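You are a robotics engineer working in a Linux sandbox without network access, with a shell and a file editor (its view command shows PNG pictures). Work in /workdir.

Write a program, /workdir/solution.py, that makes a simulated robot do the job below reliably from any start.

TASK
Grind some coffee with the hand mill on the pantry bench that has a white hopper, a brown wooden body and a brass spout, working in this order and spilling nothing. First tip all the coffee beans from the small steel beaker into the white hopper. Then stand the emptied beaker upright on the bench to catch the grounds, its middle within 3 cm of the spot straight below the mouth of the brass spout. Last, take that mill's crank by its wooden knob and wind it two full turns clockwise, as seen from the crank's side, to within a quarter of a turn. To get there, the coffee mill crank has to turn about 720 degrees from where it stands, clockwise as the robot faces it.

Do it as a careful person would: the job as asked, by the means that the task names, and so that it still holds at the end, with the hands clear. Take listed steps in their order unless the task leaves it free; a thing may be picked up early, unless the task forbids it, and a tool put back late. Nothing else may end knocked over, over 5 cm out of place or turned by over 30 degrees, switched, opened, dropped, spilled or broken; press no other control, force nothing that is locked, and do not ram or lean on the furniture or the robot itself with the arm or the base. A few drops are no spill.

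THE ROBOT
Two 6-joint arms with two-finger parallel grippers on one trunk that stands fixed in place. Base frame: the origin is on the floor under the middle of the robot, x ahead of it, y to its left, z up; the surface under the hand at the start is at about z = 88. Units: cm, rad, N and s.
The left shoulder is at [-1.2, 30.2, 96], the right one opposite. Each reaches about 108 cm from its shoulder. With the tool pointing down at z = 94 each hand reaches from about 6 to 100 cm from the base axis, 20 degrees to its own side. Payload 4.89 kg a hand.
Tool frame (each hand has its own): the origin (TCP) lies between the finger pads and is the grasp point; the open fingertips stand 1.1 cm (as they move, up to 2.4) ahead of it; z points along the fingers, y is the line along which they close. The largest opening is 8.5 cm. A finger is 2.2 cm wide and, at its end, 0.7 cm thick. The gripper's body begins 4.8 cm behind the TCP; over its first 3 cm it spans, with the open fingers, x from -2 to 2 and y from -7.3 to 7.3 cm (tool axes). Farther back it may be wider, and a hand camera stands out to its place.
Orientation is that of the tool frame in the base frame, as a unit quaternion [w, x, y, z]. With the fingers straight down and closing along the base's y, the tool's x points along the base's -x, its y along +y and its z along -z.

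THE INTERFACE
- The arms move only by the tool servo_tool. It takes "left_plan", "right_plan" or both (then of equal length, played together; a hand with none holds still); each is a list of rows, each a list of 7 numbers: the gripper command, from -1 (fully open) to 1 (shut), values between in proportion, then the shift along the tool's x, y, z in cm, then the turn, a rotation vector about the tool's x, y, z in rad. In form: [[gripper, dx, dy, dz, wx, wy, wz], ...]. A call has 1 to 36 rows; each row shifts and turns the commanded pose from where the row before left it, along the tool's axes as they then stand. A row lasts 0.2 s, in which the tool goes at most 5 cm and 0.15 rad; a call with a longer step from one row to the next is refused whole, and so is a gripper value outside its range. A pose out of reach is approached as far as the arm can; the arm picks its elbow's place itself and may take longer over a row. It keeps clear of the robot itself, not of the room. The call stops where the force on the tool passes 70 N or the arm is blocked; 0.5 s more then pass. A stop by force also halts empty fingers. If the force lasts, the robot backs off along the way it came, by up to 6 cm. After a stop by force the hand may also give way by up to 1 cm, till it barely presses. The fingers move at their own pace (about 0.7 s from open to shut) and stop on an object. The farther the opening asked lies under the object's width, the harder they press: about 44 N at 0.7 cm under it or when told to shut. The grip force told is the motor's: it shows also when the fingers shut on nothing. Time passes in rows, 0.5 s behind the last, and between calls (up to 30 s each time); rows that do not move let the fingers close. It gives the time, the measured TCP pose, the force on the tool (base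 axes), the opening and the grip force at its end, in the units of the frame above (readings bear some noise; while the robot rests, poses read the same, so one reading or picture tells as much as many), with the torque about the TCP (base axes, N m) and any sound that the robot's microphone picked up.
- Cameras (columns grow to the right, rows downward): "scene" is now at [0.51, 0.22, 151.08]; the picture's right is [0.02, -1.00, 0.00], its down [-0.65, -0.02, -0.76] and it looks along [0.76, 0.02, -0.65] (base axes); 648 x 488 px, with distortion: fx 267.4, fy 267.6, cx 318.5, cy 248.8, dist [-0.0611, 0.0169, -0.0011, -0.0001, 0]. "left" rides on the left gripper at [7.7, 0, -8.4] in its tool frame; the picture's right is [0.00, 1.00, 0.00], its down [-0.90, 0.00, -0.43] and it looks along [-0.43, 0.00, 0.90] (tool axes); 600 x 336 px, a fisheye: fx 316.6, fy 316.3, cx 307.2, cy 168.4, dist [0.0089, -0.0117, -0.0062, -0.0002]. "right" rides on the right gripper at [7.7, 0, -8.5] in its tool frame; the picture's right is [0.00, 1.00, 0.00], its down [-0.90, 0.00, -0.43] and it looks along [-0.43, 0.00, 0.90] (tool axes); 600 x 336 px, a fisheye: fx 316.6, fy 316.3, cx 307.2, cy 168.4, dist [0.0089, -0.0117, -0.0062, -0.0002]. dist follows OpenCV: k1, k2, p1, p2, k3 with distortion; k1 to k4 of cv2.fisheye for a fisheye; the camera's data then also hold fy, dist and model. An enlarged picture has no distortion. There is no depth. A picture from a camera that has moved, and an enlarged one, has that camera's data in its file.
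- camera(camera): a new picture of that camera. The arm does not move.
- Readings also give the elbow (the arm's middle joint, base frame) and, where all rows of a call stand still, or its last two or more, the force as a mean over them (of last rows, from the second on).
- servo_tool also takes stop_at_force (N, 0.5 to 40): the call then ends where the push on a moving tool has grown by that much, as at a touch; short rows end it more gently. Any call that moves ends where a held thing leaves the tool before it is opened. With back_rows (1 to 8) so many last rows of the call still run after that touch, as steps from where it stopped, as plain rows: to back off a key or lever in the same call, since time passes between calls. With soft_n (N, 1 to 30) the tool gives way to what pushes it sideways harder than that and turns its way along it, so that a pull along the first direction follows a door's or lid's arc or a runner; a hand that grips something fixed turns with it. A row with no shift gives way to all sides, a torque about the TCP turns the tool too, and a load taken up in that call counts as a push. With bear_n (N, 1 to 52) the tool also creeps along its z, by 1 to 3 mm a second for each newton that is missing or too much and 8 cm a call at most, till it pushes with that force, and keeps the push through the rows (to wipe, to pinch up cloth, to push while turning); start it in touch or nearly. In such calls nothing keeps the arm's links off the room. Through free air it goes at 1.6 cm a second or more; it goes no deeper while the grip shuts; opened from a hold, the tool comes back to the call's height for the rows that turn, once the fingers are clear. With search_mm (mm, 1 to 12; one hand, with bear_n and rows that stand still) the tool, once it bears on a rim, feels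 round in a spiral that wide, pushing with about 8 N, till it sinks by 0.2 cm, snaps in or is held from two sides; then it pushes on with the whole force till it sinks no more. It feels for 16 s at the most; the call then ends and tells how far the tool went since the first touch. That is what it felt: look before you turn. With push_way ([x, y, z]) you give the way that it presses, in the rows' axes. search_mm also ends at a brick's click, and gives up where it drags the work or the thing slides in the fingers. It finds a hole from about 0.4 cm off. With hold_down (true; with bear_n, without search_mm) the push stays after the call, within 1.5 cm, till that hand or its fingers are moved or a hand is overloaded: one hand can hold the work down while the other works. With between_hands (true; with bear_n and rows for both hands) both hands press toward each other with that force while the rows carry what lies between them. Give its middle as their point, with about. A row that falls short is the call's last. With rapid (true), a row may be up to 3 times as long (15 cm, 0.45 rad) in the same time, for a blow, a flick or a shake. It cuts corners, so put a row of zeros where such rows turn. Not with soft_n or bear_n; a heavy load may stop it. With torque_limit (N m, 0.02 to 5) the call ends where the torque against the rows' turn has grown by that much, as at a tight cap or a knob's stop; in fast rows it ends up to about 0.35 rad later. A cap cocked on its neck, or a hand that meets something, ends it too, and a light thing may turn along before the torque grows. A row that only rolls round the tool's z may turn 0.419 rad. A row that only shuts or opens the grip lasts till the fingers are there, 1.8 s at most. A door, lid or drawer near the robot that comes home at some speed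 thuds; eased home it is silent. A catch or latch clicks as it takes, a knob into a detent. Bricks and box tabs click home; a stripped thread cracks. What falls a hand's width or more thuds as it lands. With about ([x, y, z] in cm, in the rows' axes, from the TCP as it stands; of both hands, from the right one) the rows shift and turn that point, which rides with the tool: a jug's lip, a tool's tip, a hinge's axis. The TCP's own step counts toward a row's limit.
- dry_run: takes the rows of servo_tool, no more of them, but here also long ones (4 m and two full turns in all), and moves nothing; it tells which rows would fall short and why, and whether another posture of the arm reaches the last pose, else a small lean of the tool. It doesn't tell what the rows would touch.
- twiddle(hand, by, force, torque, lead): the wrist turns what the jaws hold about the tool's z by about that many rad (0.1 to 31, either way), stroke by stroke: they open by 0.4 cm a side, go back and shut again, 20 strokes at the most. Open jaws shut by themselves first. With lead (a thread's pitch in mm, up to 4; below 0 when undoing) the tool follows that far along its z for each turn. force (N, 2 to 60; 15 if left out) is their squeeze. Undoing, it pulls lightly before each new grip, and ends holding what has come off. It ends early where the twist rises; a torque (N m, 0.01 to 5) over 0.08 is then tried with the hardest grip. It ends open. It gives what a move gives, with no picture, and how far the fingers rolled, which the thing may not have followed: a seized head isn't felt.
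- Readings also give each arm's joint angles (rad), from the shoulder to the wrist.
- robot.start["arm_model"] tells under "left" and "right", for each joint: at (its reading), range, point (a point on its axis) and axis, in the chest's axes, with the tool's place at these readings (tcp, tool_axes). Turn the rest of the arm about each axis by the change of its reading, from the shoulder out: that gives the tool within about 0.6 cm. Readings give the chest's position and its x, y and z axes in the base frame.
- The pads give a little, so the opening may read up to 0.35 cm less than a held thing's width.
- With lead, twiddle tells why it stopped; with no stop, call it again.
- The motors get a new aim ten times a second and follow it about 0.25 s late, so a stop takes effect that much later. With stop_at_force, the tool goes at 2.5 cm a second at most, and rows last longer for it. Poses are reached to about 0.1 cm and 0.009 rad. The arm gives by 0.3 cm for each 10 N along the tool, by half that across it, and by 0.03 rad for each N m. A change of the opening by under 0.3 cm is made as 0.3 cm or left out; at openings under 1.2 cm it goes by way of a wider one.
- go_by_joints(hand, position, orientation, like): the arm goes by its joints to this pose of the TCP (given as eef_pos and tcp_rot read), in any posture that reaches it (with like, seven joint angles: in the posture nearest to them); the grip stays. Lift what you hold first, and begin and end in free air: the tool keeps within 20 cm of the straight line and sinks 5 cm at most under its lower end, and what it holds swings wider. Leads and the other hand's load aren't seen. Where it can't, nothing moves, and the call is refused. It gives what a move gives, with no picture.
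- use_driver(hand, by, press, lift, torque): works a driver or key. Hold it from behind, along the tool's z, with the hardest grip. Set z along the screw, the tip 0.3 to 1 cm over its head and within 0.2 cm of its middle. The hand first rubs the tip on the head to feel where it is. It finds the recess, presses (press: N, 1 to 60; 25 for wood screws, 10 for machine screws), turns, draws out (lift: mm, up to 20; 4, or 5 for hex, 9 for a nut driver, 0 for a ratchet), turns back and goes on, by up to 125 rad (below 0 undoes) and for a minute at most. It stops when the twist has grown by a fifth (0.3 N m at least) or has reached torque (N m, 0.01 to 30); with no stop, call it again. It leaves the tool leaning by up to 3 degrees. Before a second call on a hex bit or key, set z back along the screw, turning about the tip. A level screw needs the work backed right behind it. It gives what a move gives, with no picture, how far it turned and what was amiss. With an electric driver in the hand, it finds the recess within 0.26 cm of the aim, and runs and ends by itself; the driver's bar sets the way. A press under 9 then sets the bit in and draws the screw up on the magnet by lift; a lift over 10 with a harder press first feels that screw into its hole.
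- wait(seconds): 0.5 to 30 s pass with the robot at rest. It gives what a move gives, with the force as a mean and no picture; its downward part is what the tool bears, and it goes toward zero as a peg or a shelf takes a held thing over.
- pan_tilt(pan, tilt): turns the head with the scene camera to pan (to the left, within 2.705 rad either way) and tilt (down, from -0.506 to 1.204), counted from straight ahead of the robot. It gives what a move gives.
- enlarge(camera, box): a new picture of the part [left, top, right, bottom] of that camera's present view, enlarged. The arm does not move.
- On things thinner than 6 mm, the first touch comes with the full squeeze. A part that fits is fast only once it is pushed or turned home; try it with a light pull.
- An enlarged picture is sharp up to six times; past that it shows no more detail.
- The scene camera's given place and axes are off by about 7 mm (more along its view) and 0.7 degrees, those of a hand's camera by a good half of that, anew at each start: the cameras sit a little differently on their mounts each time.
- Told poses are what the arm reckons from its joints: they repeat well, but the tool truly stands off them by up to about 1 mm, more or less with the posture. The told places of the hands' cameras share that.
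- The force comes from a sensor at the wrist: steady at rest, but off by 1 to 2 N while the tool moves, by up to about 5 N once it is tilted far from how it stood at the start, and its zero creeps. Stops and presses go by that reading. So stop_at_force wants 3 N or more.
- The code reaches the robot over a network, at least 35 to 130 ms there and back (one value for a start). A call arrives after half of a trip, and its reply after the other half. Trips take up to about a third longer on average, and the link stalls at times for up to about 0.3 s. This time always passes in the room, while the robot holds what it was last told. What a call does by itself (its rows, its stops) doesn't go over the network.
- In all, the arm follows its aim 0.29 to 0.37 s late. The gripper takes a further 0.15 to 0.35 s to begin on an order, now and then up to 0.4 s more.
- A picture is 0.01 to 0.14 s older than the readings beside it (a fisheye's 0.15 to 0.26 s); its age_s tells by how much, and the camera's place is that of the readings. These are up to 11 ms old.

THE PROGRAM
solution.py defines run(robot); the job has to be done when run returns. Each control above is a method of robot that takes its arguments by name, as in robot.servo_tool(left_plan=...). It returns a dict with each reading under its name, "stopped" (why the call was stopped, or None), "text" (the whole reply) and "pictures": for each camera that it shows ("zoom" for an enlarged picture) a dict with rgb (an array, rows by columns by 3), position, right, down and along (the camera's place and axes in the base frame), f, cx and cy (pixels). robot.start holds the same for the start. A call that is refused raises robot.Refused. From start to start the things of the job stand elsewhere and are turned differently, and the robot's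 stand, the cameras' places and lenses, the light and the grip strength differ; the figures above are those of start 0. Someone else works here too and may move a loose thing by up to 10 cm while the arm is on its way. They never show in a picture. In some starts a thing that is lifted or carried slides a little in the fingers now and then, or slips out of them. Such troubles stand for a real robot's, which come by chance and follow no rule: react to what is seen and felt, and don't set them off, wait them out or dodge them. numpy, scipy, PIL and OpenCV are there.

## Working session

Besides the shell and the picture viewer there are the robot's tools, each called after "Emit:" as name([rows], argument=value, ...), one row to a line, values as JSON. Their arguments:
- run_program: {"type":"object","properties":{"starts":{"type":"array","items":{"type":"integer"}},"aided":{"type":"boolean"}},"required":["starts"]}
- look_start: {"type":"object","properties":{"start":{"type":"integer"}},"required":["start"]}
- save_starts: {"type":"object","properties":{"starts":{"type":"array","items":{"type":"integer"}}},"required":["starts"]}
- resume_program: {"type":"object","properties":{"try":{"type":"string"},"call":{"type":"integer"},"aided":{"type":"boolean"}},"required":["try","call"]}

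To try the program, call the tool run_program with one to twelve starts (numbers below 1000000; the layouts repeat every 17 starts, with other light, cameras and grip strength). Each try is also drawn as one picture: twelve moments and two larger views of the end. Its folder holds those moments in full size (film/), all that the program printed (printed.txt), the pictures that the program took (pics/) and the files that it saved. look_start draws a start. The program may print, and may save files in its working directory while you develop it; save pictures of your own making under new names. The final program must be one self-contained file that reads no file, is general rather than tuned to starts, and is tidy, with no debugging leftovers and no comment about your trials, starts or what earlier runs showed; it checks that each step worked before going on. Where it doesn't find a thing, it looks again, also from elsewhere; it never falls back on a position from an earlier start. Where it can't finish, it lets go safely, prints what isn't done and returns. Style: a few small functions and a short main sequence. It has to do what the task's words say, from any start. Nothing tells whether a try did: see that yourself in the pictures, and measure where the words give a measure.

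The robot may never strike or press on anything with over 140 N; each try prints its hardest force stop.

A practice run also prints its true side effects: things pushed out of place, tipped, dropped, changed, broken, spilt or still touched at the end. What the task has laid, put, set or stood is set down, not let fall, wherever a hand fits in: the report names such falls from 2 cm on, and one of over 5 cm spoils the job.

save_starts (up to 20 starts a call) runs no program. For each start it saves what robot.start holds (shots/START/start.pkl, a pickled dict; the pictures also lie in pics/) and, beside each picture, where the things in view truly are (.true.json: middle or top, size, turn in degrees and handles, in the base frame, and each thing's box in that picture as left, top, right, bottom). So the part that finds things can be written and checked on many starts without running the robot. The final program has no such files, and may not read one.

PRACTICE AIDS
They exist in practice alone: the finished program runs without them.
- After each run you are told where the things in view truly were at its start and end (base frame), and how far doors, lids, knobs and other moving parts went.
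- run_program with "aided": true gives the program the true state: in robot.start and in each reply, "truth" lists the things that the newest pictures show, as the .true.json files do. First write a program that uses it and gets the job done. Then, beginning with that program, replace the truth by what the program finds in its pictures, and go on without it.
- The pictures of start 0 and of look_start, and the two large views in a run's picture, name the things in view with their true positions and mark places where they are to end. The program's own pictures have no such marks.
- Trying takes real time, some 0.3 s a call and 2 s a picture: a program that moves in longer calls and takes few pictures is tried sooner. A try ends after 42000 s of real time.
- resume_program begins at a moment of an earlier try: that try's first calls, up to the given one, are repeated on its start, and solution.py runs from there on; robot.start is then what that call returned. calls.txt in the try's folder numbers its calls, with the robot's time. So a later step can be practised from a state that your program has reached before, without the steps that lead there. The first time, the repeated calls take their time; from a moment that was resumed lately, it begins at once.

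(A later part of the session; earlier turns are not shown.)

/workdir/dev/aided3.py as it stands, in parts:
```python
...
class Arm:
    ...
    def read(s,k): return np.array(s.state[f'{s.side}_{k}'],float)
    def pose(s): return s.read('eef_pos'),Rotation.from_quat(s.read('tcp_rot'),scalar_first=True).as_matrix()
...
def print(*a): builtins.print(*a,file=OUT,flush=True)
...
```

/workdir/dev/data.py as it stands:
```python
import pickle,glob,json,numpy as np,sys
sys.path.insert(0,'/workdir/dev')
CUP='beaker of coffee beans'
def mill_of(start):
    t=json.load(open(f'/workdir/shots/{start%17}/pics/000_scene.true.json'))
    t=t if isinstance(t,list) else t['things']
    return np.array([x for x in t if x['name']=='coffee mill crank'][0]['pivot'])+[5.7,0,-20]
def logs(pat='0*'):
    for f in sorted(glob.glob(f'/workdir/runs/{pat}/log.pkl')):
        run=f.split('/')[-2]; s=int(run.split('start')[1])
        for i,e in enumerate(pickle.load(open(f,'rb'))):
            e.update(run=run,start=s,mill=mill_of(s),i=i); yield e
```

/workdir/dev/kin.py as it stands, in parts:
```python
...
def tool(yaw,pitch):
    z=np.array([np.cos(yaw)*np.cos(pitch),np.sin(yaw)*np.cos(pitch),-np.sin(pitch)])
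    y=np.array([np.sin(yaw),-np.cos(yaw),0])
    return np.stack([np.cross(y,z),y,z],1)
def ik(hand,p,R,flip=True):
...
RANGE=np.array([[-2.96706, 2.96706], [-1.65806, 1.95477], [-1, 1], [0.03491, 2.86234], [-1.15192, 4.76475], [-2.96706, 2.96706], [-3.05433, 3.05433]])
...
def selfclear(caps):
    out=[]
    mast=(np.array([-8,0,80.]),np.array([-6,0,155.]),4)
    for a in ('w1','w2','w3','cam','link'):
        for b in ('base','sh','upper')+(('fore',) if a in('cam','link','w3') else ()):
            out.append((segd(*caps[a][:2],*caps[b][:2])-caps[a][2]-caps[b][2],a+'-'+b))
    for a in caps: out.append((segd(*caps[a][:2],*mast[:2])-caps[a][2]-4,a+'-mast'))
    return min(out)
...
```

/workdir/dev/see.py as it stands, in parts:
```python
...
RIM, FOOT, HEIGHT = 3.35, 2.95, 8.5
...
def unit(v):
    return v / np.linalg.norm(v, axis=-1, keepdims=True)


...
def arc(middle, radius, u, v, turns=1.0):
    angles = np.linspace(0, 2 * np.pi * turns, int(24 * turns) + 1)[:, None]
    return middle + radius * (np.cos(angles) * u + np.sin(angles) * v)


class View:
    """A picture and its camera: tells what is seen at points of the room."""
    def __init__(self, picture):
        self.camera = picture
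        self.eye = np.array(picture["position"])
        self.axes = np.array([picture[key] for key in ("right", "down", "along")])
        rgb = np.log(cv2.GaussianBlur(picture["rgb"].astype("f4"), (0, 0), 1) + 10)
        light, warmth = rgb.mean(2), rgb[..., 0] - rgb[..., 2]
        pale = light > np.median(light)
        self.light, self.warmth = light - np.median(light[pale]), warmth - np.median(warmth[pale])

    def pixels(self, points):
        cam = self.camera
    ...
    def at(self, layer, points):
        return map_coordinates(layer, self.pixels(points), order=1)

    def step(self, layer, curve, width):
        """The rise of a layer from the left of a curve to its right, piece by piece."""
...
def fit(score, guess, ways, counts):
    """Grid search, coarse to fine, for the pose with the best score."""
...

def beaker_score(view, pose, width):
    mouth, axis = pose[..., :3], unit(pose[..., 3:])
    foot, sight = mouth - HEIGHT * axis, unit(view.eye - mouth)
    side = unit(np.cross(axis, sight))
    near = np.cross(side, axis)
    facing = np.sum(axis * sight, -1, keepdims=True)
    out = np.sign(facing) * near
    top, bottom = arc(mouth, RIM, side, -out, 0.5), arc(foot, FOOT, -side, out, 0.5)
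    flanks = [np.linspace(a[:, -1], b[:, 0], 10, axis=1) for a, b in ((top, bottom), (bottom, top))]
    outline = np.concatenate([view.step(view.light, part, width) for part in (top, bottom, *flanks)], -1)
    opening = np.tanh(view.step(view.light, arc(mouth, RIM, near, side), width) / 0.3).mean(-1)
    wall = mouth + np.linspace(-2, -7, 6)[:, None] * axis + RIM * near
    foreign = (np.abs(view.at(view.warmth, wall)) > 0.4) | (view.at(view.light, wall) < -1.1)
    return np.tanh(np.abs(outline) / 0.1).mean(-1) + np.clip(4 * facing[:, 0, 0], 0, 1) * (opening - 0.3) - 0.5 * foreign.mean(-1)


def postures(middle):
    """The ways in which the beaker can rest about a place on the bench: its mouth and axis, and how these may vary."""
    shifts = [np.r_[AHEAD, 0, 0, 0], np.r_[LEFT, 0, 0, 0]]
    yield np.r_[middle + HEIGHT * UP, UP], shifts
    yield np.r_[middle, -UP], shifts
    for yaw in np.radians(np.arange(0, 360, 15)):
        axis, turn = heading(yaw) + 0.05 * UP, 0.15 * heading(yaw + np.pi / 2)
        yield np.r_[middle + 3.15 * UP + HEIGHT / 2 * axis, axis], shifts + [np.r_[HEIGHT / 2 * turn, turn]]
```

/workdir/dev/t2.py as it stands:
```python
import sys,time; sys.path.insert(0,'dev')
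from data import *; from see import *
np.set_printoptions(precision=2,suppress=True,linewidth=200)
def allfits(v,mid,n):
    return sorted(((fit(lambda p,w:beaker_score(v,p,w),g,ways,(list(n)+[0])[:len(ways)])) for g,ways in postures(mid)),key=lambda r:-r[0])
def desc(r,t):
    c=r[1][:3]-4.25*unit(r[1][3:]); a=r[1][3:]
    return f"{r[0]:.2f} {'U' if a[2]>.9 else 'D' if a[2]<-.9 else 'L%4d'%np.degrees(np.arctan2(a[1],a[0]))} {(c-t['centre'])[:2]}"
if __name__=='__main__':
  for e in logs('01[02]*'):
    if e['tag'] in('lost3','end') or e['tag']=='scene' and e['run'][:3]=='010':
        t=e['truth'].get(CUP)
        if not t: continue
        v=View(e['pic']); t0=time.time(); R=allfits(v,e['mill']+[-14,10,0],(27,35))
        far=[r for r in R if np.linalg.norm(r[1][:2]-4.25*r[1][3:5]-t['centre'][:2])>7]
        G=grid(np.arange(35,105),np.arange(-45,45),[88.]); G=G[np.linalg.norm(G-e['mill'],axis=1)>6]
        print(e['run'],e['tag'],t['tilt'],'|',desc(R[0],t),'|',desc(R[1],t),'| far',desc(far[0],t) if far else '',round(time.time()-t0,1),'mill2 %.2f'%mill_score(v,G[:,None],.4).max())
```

```bash
cd /workdir; python3 - <<'E'
import sys; sys.path.insert(0,'dev')
import kin, numpy as np
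np.set_printoptions(precision=2,suppress=True,linewidth=200)
rng=np.random.default_rng(0)
A=[]
for i in range(8000):
    p=np.array([rng.uniform(22,80),rng.uniform(-25,35),rng.uniform(93,134)])
    R=kin.tool(rng.uniform(-1.8,1),np.radians(12))
    r=kin.ik('left',p,R,True)
    if r is None or (r[0]<kin.RANGE[:,0]+.05).any() or (r[0]>kin.RANGE[:,1]-.05).any(): continue
    c=kin.selfclear(r[1]); A.append((*r[0],c[0],np.hypot(*(p-24.2*R[:,2]-[6,42,0])[:2]),r[1]['w1'][0][2]))
Q=np.array(A)
for a in np.arange(.2,3,.2):
    k=(-Q[:,5]>a)&(-Q[:,5]<a+.2); k2=k&(Q[:,8]>20)&(Q[:,3]<2.6)
    if k2.any(): print(round(a,1),k.sum(),(Q[k,7]<1.5).sum(),'| min clear',Q[k2,7].min().round(1),'q5',Q[k2,4].min().round(1),Q[k2,4].max().round(1))
for p in ([38,10],[42,8],[38,0],[43,-5],[30.6,12.5],[41.7,9.5],[35,20],[45,25],[53,10],[58,10]):
    p=np.array([*p,93.8]); b=np.arctan2(p[1]-42,p[0]-6); s=''
    for d in range(-45,61,15):
        y=b+np.radians(d); R=kin.tool(y,np.radians(12)); rs=[kin.ik('left',p-k*np.array([np.cos(y),np.sin(y),-1.1]),R) for k in (0,7)]
        s+=' | '+('   -      ' if None in rs else f'{min(kin.selfclear(r[1])[0] for r in rs):4.1f} {-rs[1][0][5]:.1f} {rs[1][0][3]:.1f}')
    print(p[:2],s)
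E
python3 -c "
import re,glob
for f in glob.glob('/workdir/runs/00[2-9]*/printed.txt'):
    for l in open(f):
        if 'commanded pose now li' in l and len(l)>200: print(l[:420]); raise SystemExit
"
```

```text
0.2 864 9 | min clear 3.0 q5 -1.1 4.7
0.4 544 5 | min clear 3.1 q5 -1.0 4.7
0.6 456 6 | min clear 2.2 q5 -0.8 4.7
0.8 362 12 | min clear 0.2 q5 -0.8 4.7
1.0 326 2 | min clear 5.0 q5 -0.7 0.6
1.2 340 4 | min clear 5.9 q5 -0.7 0.7
1.4 306 1 | min clear 4.5 q5 -0.8 0.7
1.6 339 4 | min clear 4.2 q5 -0.6 0.7
1.8 348 1 | min clear 4.9 q5 -0.8 0.7
2.0 368 0 | min clear 3.0 q5 -0.7 0.6
2.2 385 3 | min clear 0.1 q5 -0.9 0.6
2.4 455 246 | min clear -7.0 q5 -0.9 4.6
2.6 629 629 | min clear -7.7 q5 -1.0 4.7
2.8 487 487 | min clear -7.7 q5 -1.1 4.7
[38. 10.]  |  3.1 0.4 2.3 |  3.5 0.3 2.5 |  1.1 0.2 2.6 |  1.0 0.5 2.6 |  4.4 1.4 2.5 |  6.0 2.2 2.4 | -0.3 2.6 2.2 | -1.4 2.9 1.9
[42.  8.]  |  3.1 0.3 2.1 |  4.8 0.2 2.3 |  6.9 0.3 2.4 |  6.1 0.8 2.5 |  8.4 1.5 2.5 |  6.3 2.2 2.3 |  0.2 2.6 2.1 | -1.3 2.9 1.8
[38.  0.]  |  3.2 0.3 2.0 |  6.0 0.2 2.1 |  7.0 0.4 2.3 |  7.5 0.9 2.4 |  8.4 1.6 2.4 |  6.4 2.2 2.2 |  0.6 2.6 2.0 | -1.3 2.9 1.7
[43. -5.]  |  4.0 0.2 1.8 |  6.9 0.3 2.0 |  7.2 0.6 2.2 |  7.8 1.1 2.3 |  8.3 1.6 2.2 |  6.6 2.1 2.1 |  1.1 2.5 1.8 | -1.2 2.8 1.5
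[30.6 12.5]  |  3.3 0.7 2.5 | -0.8 0.7 2.7 |    -       |    -       |    -       |  5.3 2.2 2.5 | -1.1 2.7 2.3 | -1.3 2.9 2.0
[41.7  9.5]  |  3.1 0.4 2.2 |  4.3 0.2 2.3 |  6.7 0.3 2.4 |  4.7 0.7 2.5 |  7.2 1.5 2.5 |  6.2 2.2 2.3 |  0.1 2.6 2.1 | -1.4 2.9 1.8
[35. 20.]  |  2.7 0.8 2.5 | -3.0 0.8 2.8 |    -       |    -       |    -       |  3.2 2.3 2.5 | -1.3 2.7 2.3 | -1.2 2.9 2.0
[45. 25.]  |  3.2 0.5 2.4 |  3.3 0.4 2.6 | -5.3 0.4 2.8 |    -       |  1.8 1.3 2.6 |  5.8 2.2 2.4 | -0.6 2.7 2.2 | -1.4 2.9 1.9
[53. 10.]  |  3.6 0.2 1.9 |  6.7 0.3 2.1 |  7.1 0.6 2.3 |  7.7 1.0 2.3 |  8.4 1.6 2.3 |  6.5 2.1 2.1 |  0.9 2.5 1.9 | -1.2 2.8 1.6
[58. 10.]  |  4.3 0.2 1.7 |  6.9 0.3 2.0 |  7.2 0.7 2.2 |  7.8 1.1 2.2 |  8.3 1.7 2.2 |  6.6 2.1 2.0 |  1.2 2.5 1.8 | -1.2 2.8 1.5
```

```bash
cd /workdir; python3 - <<'E'
s=open('dev/see.py').read()
a=s.index("def beaker_score"); b=s.index("def postures")
s=s[:a]+'''def mouth_score(view, pose, width):
    """How much darker it is inside the beaker's rim than outside. A pose is the mouth's middle and the axis."""
    mouth, axis = pose[..., :3], unit(pose[..., 3:])
    side = unit(np.cross(axis, view.eye - mouth))
    return np.tanh(view.step(view.light, arc(mouth, RIM, np.cross(side, axis), side), width) / 0.3).mean(-1)


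def beaker_score(view, pose, width):
    mouth, axis = pose[..., :3], unit(pose[..., 3:])
    foot, sight = mouth - HEIGHT * axis, unit(view.eye - mouth)
    side = unit(np.cross(axis, sight))
    near = np.cross(side, axis)
    facing = np.sum(axis * sight, -1, keepdims=True)
    out = np.sign(facing) * near
    top, bottom = arc(mouth, RIM, side, -out, 0.5), arc(foot, FOOT, -side, out, 0.5)
    flanks = [np.linspace(a[:, -1], b[:, 0], 10, axis=1) for a, b in ((top, bottom), (bottom, top))]
    outline = np.concatenate([view.step(view.plain, part, width) for part in (top, bottom, *flanks)], -1)
    wall = np.concatenate([arc(mouth - depth * axis, FOOT, side, near, 0.5)[:, 2:-2:2] for depth in (2, 4.5, 7)], 1)
    return (np.tanh(np.abs(outline) / 0.1).mean(-1) - 1.5 * np.isnan(view.at(view.plain, wall)).mean(-1)
            + np.clip(4 * facing[:, 0, 0], 0, 1) * (mouth_score(view, pose, width) - 0.3))


'''+s[b:]
s=s.replace('''np.median(warmth[pale])
''','''np.median(warmth[pale])
        self.plain = np.where((np.abs(self.warmth) < 0.35) & (self.light > -1), self.light, np.nan)
''')
open('dev/see.py','w').write(s)
E
python3 dev/t2.py | cut -c1-130 | sed 's/mill2.*//' | grep -v "scene 87"
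cat > dev/t3.py <<'E'
import sys,time; sys.path.insert(0,'dev')
from data import *; from see import *; from t2 import allfits,desc
np.set_printoptions(precision=2,suppress=True,linewidth=200)
R={}
for e in logs('01[012]*'):
    t=e['truth'].get(CUP)
    if not t: continue
    c=np.array(t['centre']); tag=e['tag']
    if tag in('near','staged','placed'):
        v=View(e['pic']); r=allfits(v,np.array([c[0]+1.3,c[1]-1.2,88]),(8,8)); ok=r[0][1][5]>.9
        R.setdefault(tag+str(round(np.degrees(np.arcsin(-e['R'][2,2])),-1)),[]).append([ok,r[0][0],r[1][0],*(r[0][1][:2]-c[:2])])
    if tag in('at','held','up','roll30','roll75','roll100','roll120','emptied','low','spot'):
        v=View(e['pic']); T=e['R']; pitch=np.radians(12); ax=T@[np.cos(pitch),0,-np.sin(pitch)]
        g=np.r_[e['p']+2.9*ax,ax]
        if abs(T[2,2])>.9: continue
        ways=[np.r_[.6*T[:,0],0,0,0],np.r_[.3*T[:,1],0,0,0],np.r_[.6*T[:,2],0,0,0],np.r_[0,0,0,.08*T[:,2]]]
        sc,p=fit(lambda p,w:mouth_score(v,p,w*.5),g,ways,[4,1,3,2]); a=unit(p[3:])
        R.setdefault(tag,[]).append([sc,*(T.T@(p[:3]-4.25*a-c)),np.degrees(np.arccos(a[2]))-t['tilt']])
for k,r in R.items(): r=np.array(r,float); print(k,len(r),'mean',r.mean(0),'min',r.min(0),'max',r.max(0))
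E
python3 dev/t3.py
```

```text
010_start0 scene 0 | 1.15 U [-0.16  1.  ] | 0.69 L-150 [7.03 4.69] | far 0.69 L-150 [7.03 4.69] 1.7 
010_start0 lost3 87 | 1.35 L 125 [-0.1   0.74] | 1.35 L 125 [-0.09  0.77] | far  1.7 
010_start1 scene 0 | 1.01 U [0.39 0.75] | 0.70 L  39 [40.   14.04] | far 0.70 L  39 [40.   14.04] 1.5 
010_start1 end 0 | 1.27 U [1.06 0.3 ] | 0.78 L 147 [10.99 -2.76] | far 0.78 L 147 [10.99 -2.76] 1.6 
010_start11 scene 0 | 1.33 U [-0.14 -0.45] | 0.76 L-174 [7.67 0.55] | far 0.76 L-174 [7.67 0.55] 1.6 
010_start12 scene 0 | 1.20 U [0.21 0.36] | 0.73 L 105 [33.22 45.2 ] | far 0.73 L 105 [33.22 45.2 ] 1.6 
010_start12 end 0 | 1.36 U [-0.44  0.49] | 0.76 L 116 [ 0.26 34.24] | far 0.76 L 116 [ 0.26 34.24] 1.8 
010_start13 scene 0 | 1.40 U [ 0.12 -0.29] | 0.70 L  36 [48.54 46.93] | far 0.70 L  36 [48.54 46.93] 1.7 
010_start2 scene 0 | 1.34 U [-0.2  -0.44] | 0.73 L-165 [7.29 1.25] | far 0.73 L-165 [7.29 1.25] 1.7 
010_start3 scene 0 | 1.32 U [ 0.49 -0.47] | 0.96 L-170 [9.27 1.46] | far 0.96 L-170 [9.27 1.46] 1.6 
010_start3 lost3 87 | 1.31 L 124 [ 0.91 -0.1 ] | 1.31 L 124 [ 0.88 -0.15] | far  1.7 
010_start4 scene 0 | 1.23 U [0.5  0.69] | 0.80 L-175 [8.55 1.06] | far 0.80 L-175 [8.55 1.06] 1.5 
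010_start4 end 0 | 1.34 U [1.  0.8] | 0.79 L 159 [10.23 -0.56] | far 0.79 L 159 [10.23 -0.56] 1.6 
010_start6 scene 0 | 1.22 U [0.12 0.27] | 0.85 L-176 [7.87 0.38] | far 0.85 L-176 [7.87 0.38] 1.5 
010_start7 scene 0 | 1.08 U [ 2.2  -1.15] | 0.67 L  27 [44.09 40.79] | far 0.67 L  27 [44.09 40.79] 1.5 
010_start8 scene 0 | 1.20 U [ 1.72 -0.36] | 0.97 L-155 [10.82  3.26] | far 0.97 L-155 [10.82  3.26] 1.5 
010_start8 lost3 87 | 1.55 L 142 [ 1.67 -0.62] | 1.55 L 142 [ 1.68 -0.62] | far 0.77 L 108 [20.97 31.55] 1.6 
010_start9 scene 0 | 1.19 U [2.44 0.52] | 0.89 L 173 [10.57 -0.41] | far 0.89 L 173 [10.57 -0.41] 1.5 
010_start9 lost3 87 | 0.84 U [ 1.24 -0.35] | 0.80 L   4 [3.44 0.6 ] | far 0.66 L 120 [ 5.52 29.54] 1.6 
012_start0 lost3 87 | 0.68 L 107 [ 18.79 -23.57] | 0.67 L -44 [-2.59  0.43] | far 0.68 L 107 [ 18.79 -23.57] 1.5 
012_start3 lost3 0 | 1.25 U [ 0.66 -0.26] | 1.10 L 176 [10.51 -0.93] | far 1.10 L 176 [10.51 -0.93] 1.5 
012_start8 lost3 87 | 0.89 L-143 [ 1.22 -0.74] | 0.89 L -75 [ 0.36 -0.81] | far  1.5 
near90.0 5 mean [ 0.2   0.59  0.54 -0.19 -2.37] min [  0.     0.46   0.45 -12.01  -7.58] max [1.   0.82 0.77 4.17 0.06]
staged90.0 5 mean [ 1.    0.59  0.48 -0.58  1.01] min [ 1.    0.52  0.46 -1.57 -0.38] max [ 1.    0.71  0.53 -0.02  2.12]
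near20.0 10 mean [1.   1.   0.51 0.13 0.07] min [ 1.    0.77  0.45 -0.51 -0.26] max [1.   1.13 0.58 0.79 0.48]
at 22 mean [ 0.97 -0.13 -0.    0.24  0.51] min [ 0.73 -0.73 -0.33 -0.68  0.07] max [1.   0.22 0.32 0.69 1.89]
held 22 mean [ 0.96 -0.09  0.01  0.18  1.03] min [ 0.67 -0.57 -0.27 -0.69  0.04] max [1.   0.34 0.35 0.7  6.71]
up 19 mean [ 0.94 -0.08 -0.02  0.12  0.45] min [ 0.67 -0.54 -0.3  -0.74 -1.63] max [1.   0.27 0.32 0.8  5.  ]
roll30 19 mean [ 0.96 -0.13 -0.02  0.15  0.28] min [ 0.7  -0.61 -0.41 -0.72 -1.96] max [1.   0.29 0.37 0.7  2.58]
roll75 19 mean [ 0.95 -0.14 -0.04  0.15  0.54] min [ 0.7  -0.58 -0.42 -1.04 -0.8 ] max [1.   0.35 0.25 0.8  6.11]
roll100 19 mean [ 0.94 -0.16 -0.01  0.22  0.41] min [ 0.57 -0.61 -0.49 -0.96 -0.75] max [1.   0.29 0.34 0.81 3.36]
roll120 19 mean [ 0.89 -0.12  0.02  0.18  0.67] min [ 0.64 -0.51 -0.41 -1.28 -0.96] max [0.99 0.27 0.35 0.8  5.84]
emptied 19 mean [ 0.64  0.12  0.05 -0.37  4.3 ] min [ 0.32 -0.71 -0.32 -2.64 -1.07] max [ 0.78  0.86  0.35  1.65 10.93]
near10.0 12 mean [0.92 0.99 0.49 0.11 0.19] min [ 0.    0.58  0.41 -0.77 -0.52] max [1.   1.12 0.57 0.68 2.21]
low 14 mean [ 0.6   0.12 -0.04 -0.17  2.49] min [ 0.33 -0.17 -0.22 -2.57 -2.78] max [0.76 0.84 0.28 2.53 9.66]
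spot 13 mean [ 0.66  0.09 -0.09  0.43  4.14] min [ 0.31 -0.98 -0.58 -1.47 -0.25] max [ 0.85  2.06  0.18  2.67 11.94]
placed10.0 18 mean [1.   1.04 0.6  0.24 0.02] min [ 1.    0.8   0.53 -0.76 -0.44] max [1.   1.12 0.68 1.3  0.31]
placed20.0 8 mean [1.   1.03 0.6  0.02 0.31] min [ 1.    0.84  0.54 -0.63  0.  ] max [1.   1.16 0.68 0.49 0.85]
```

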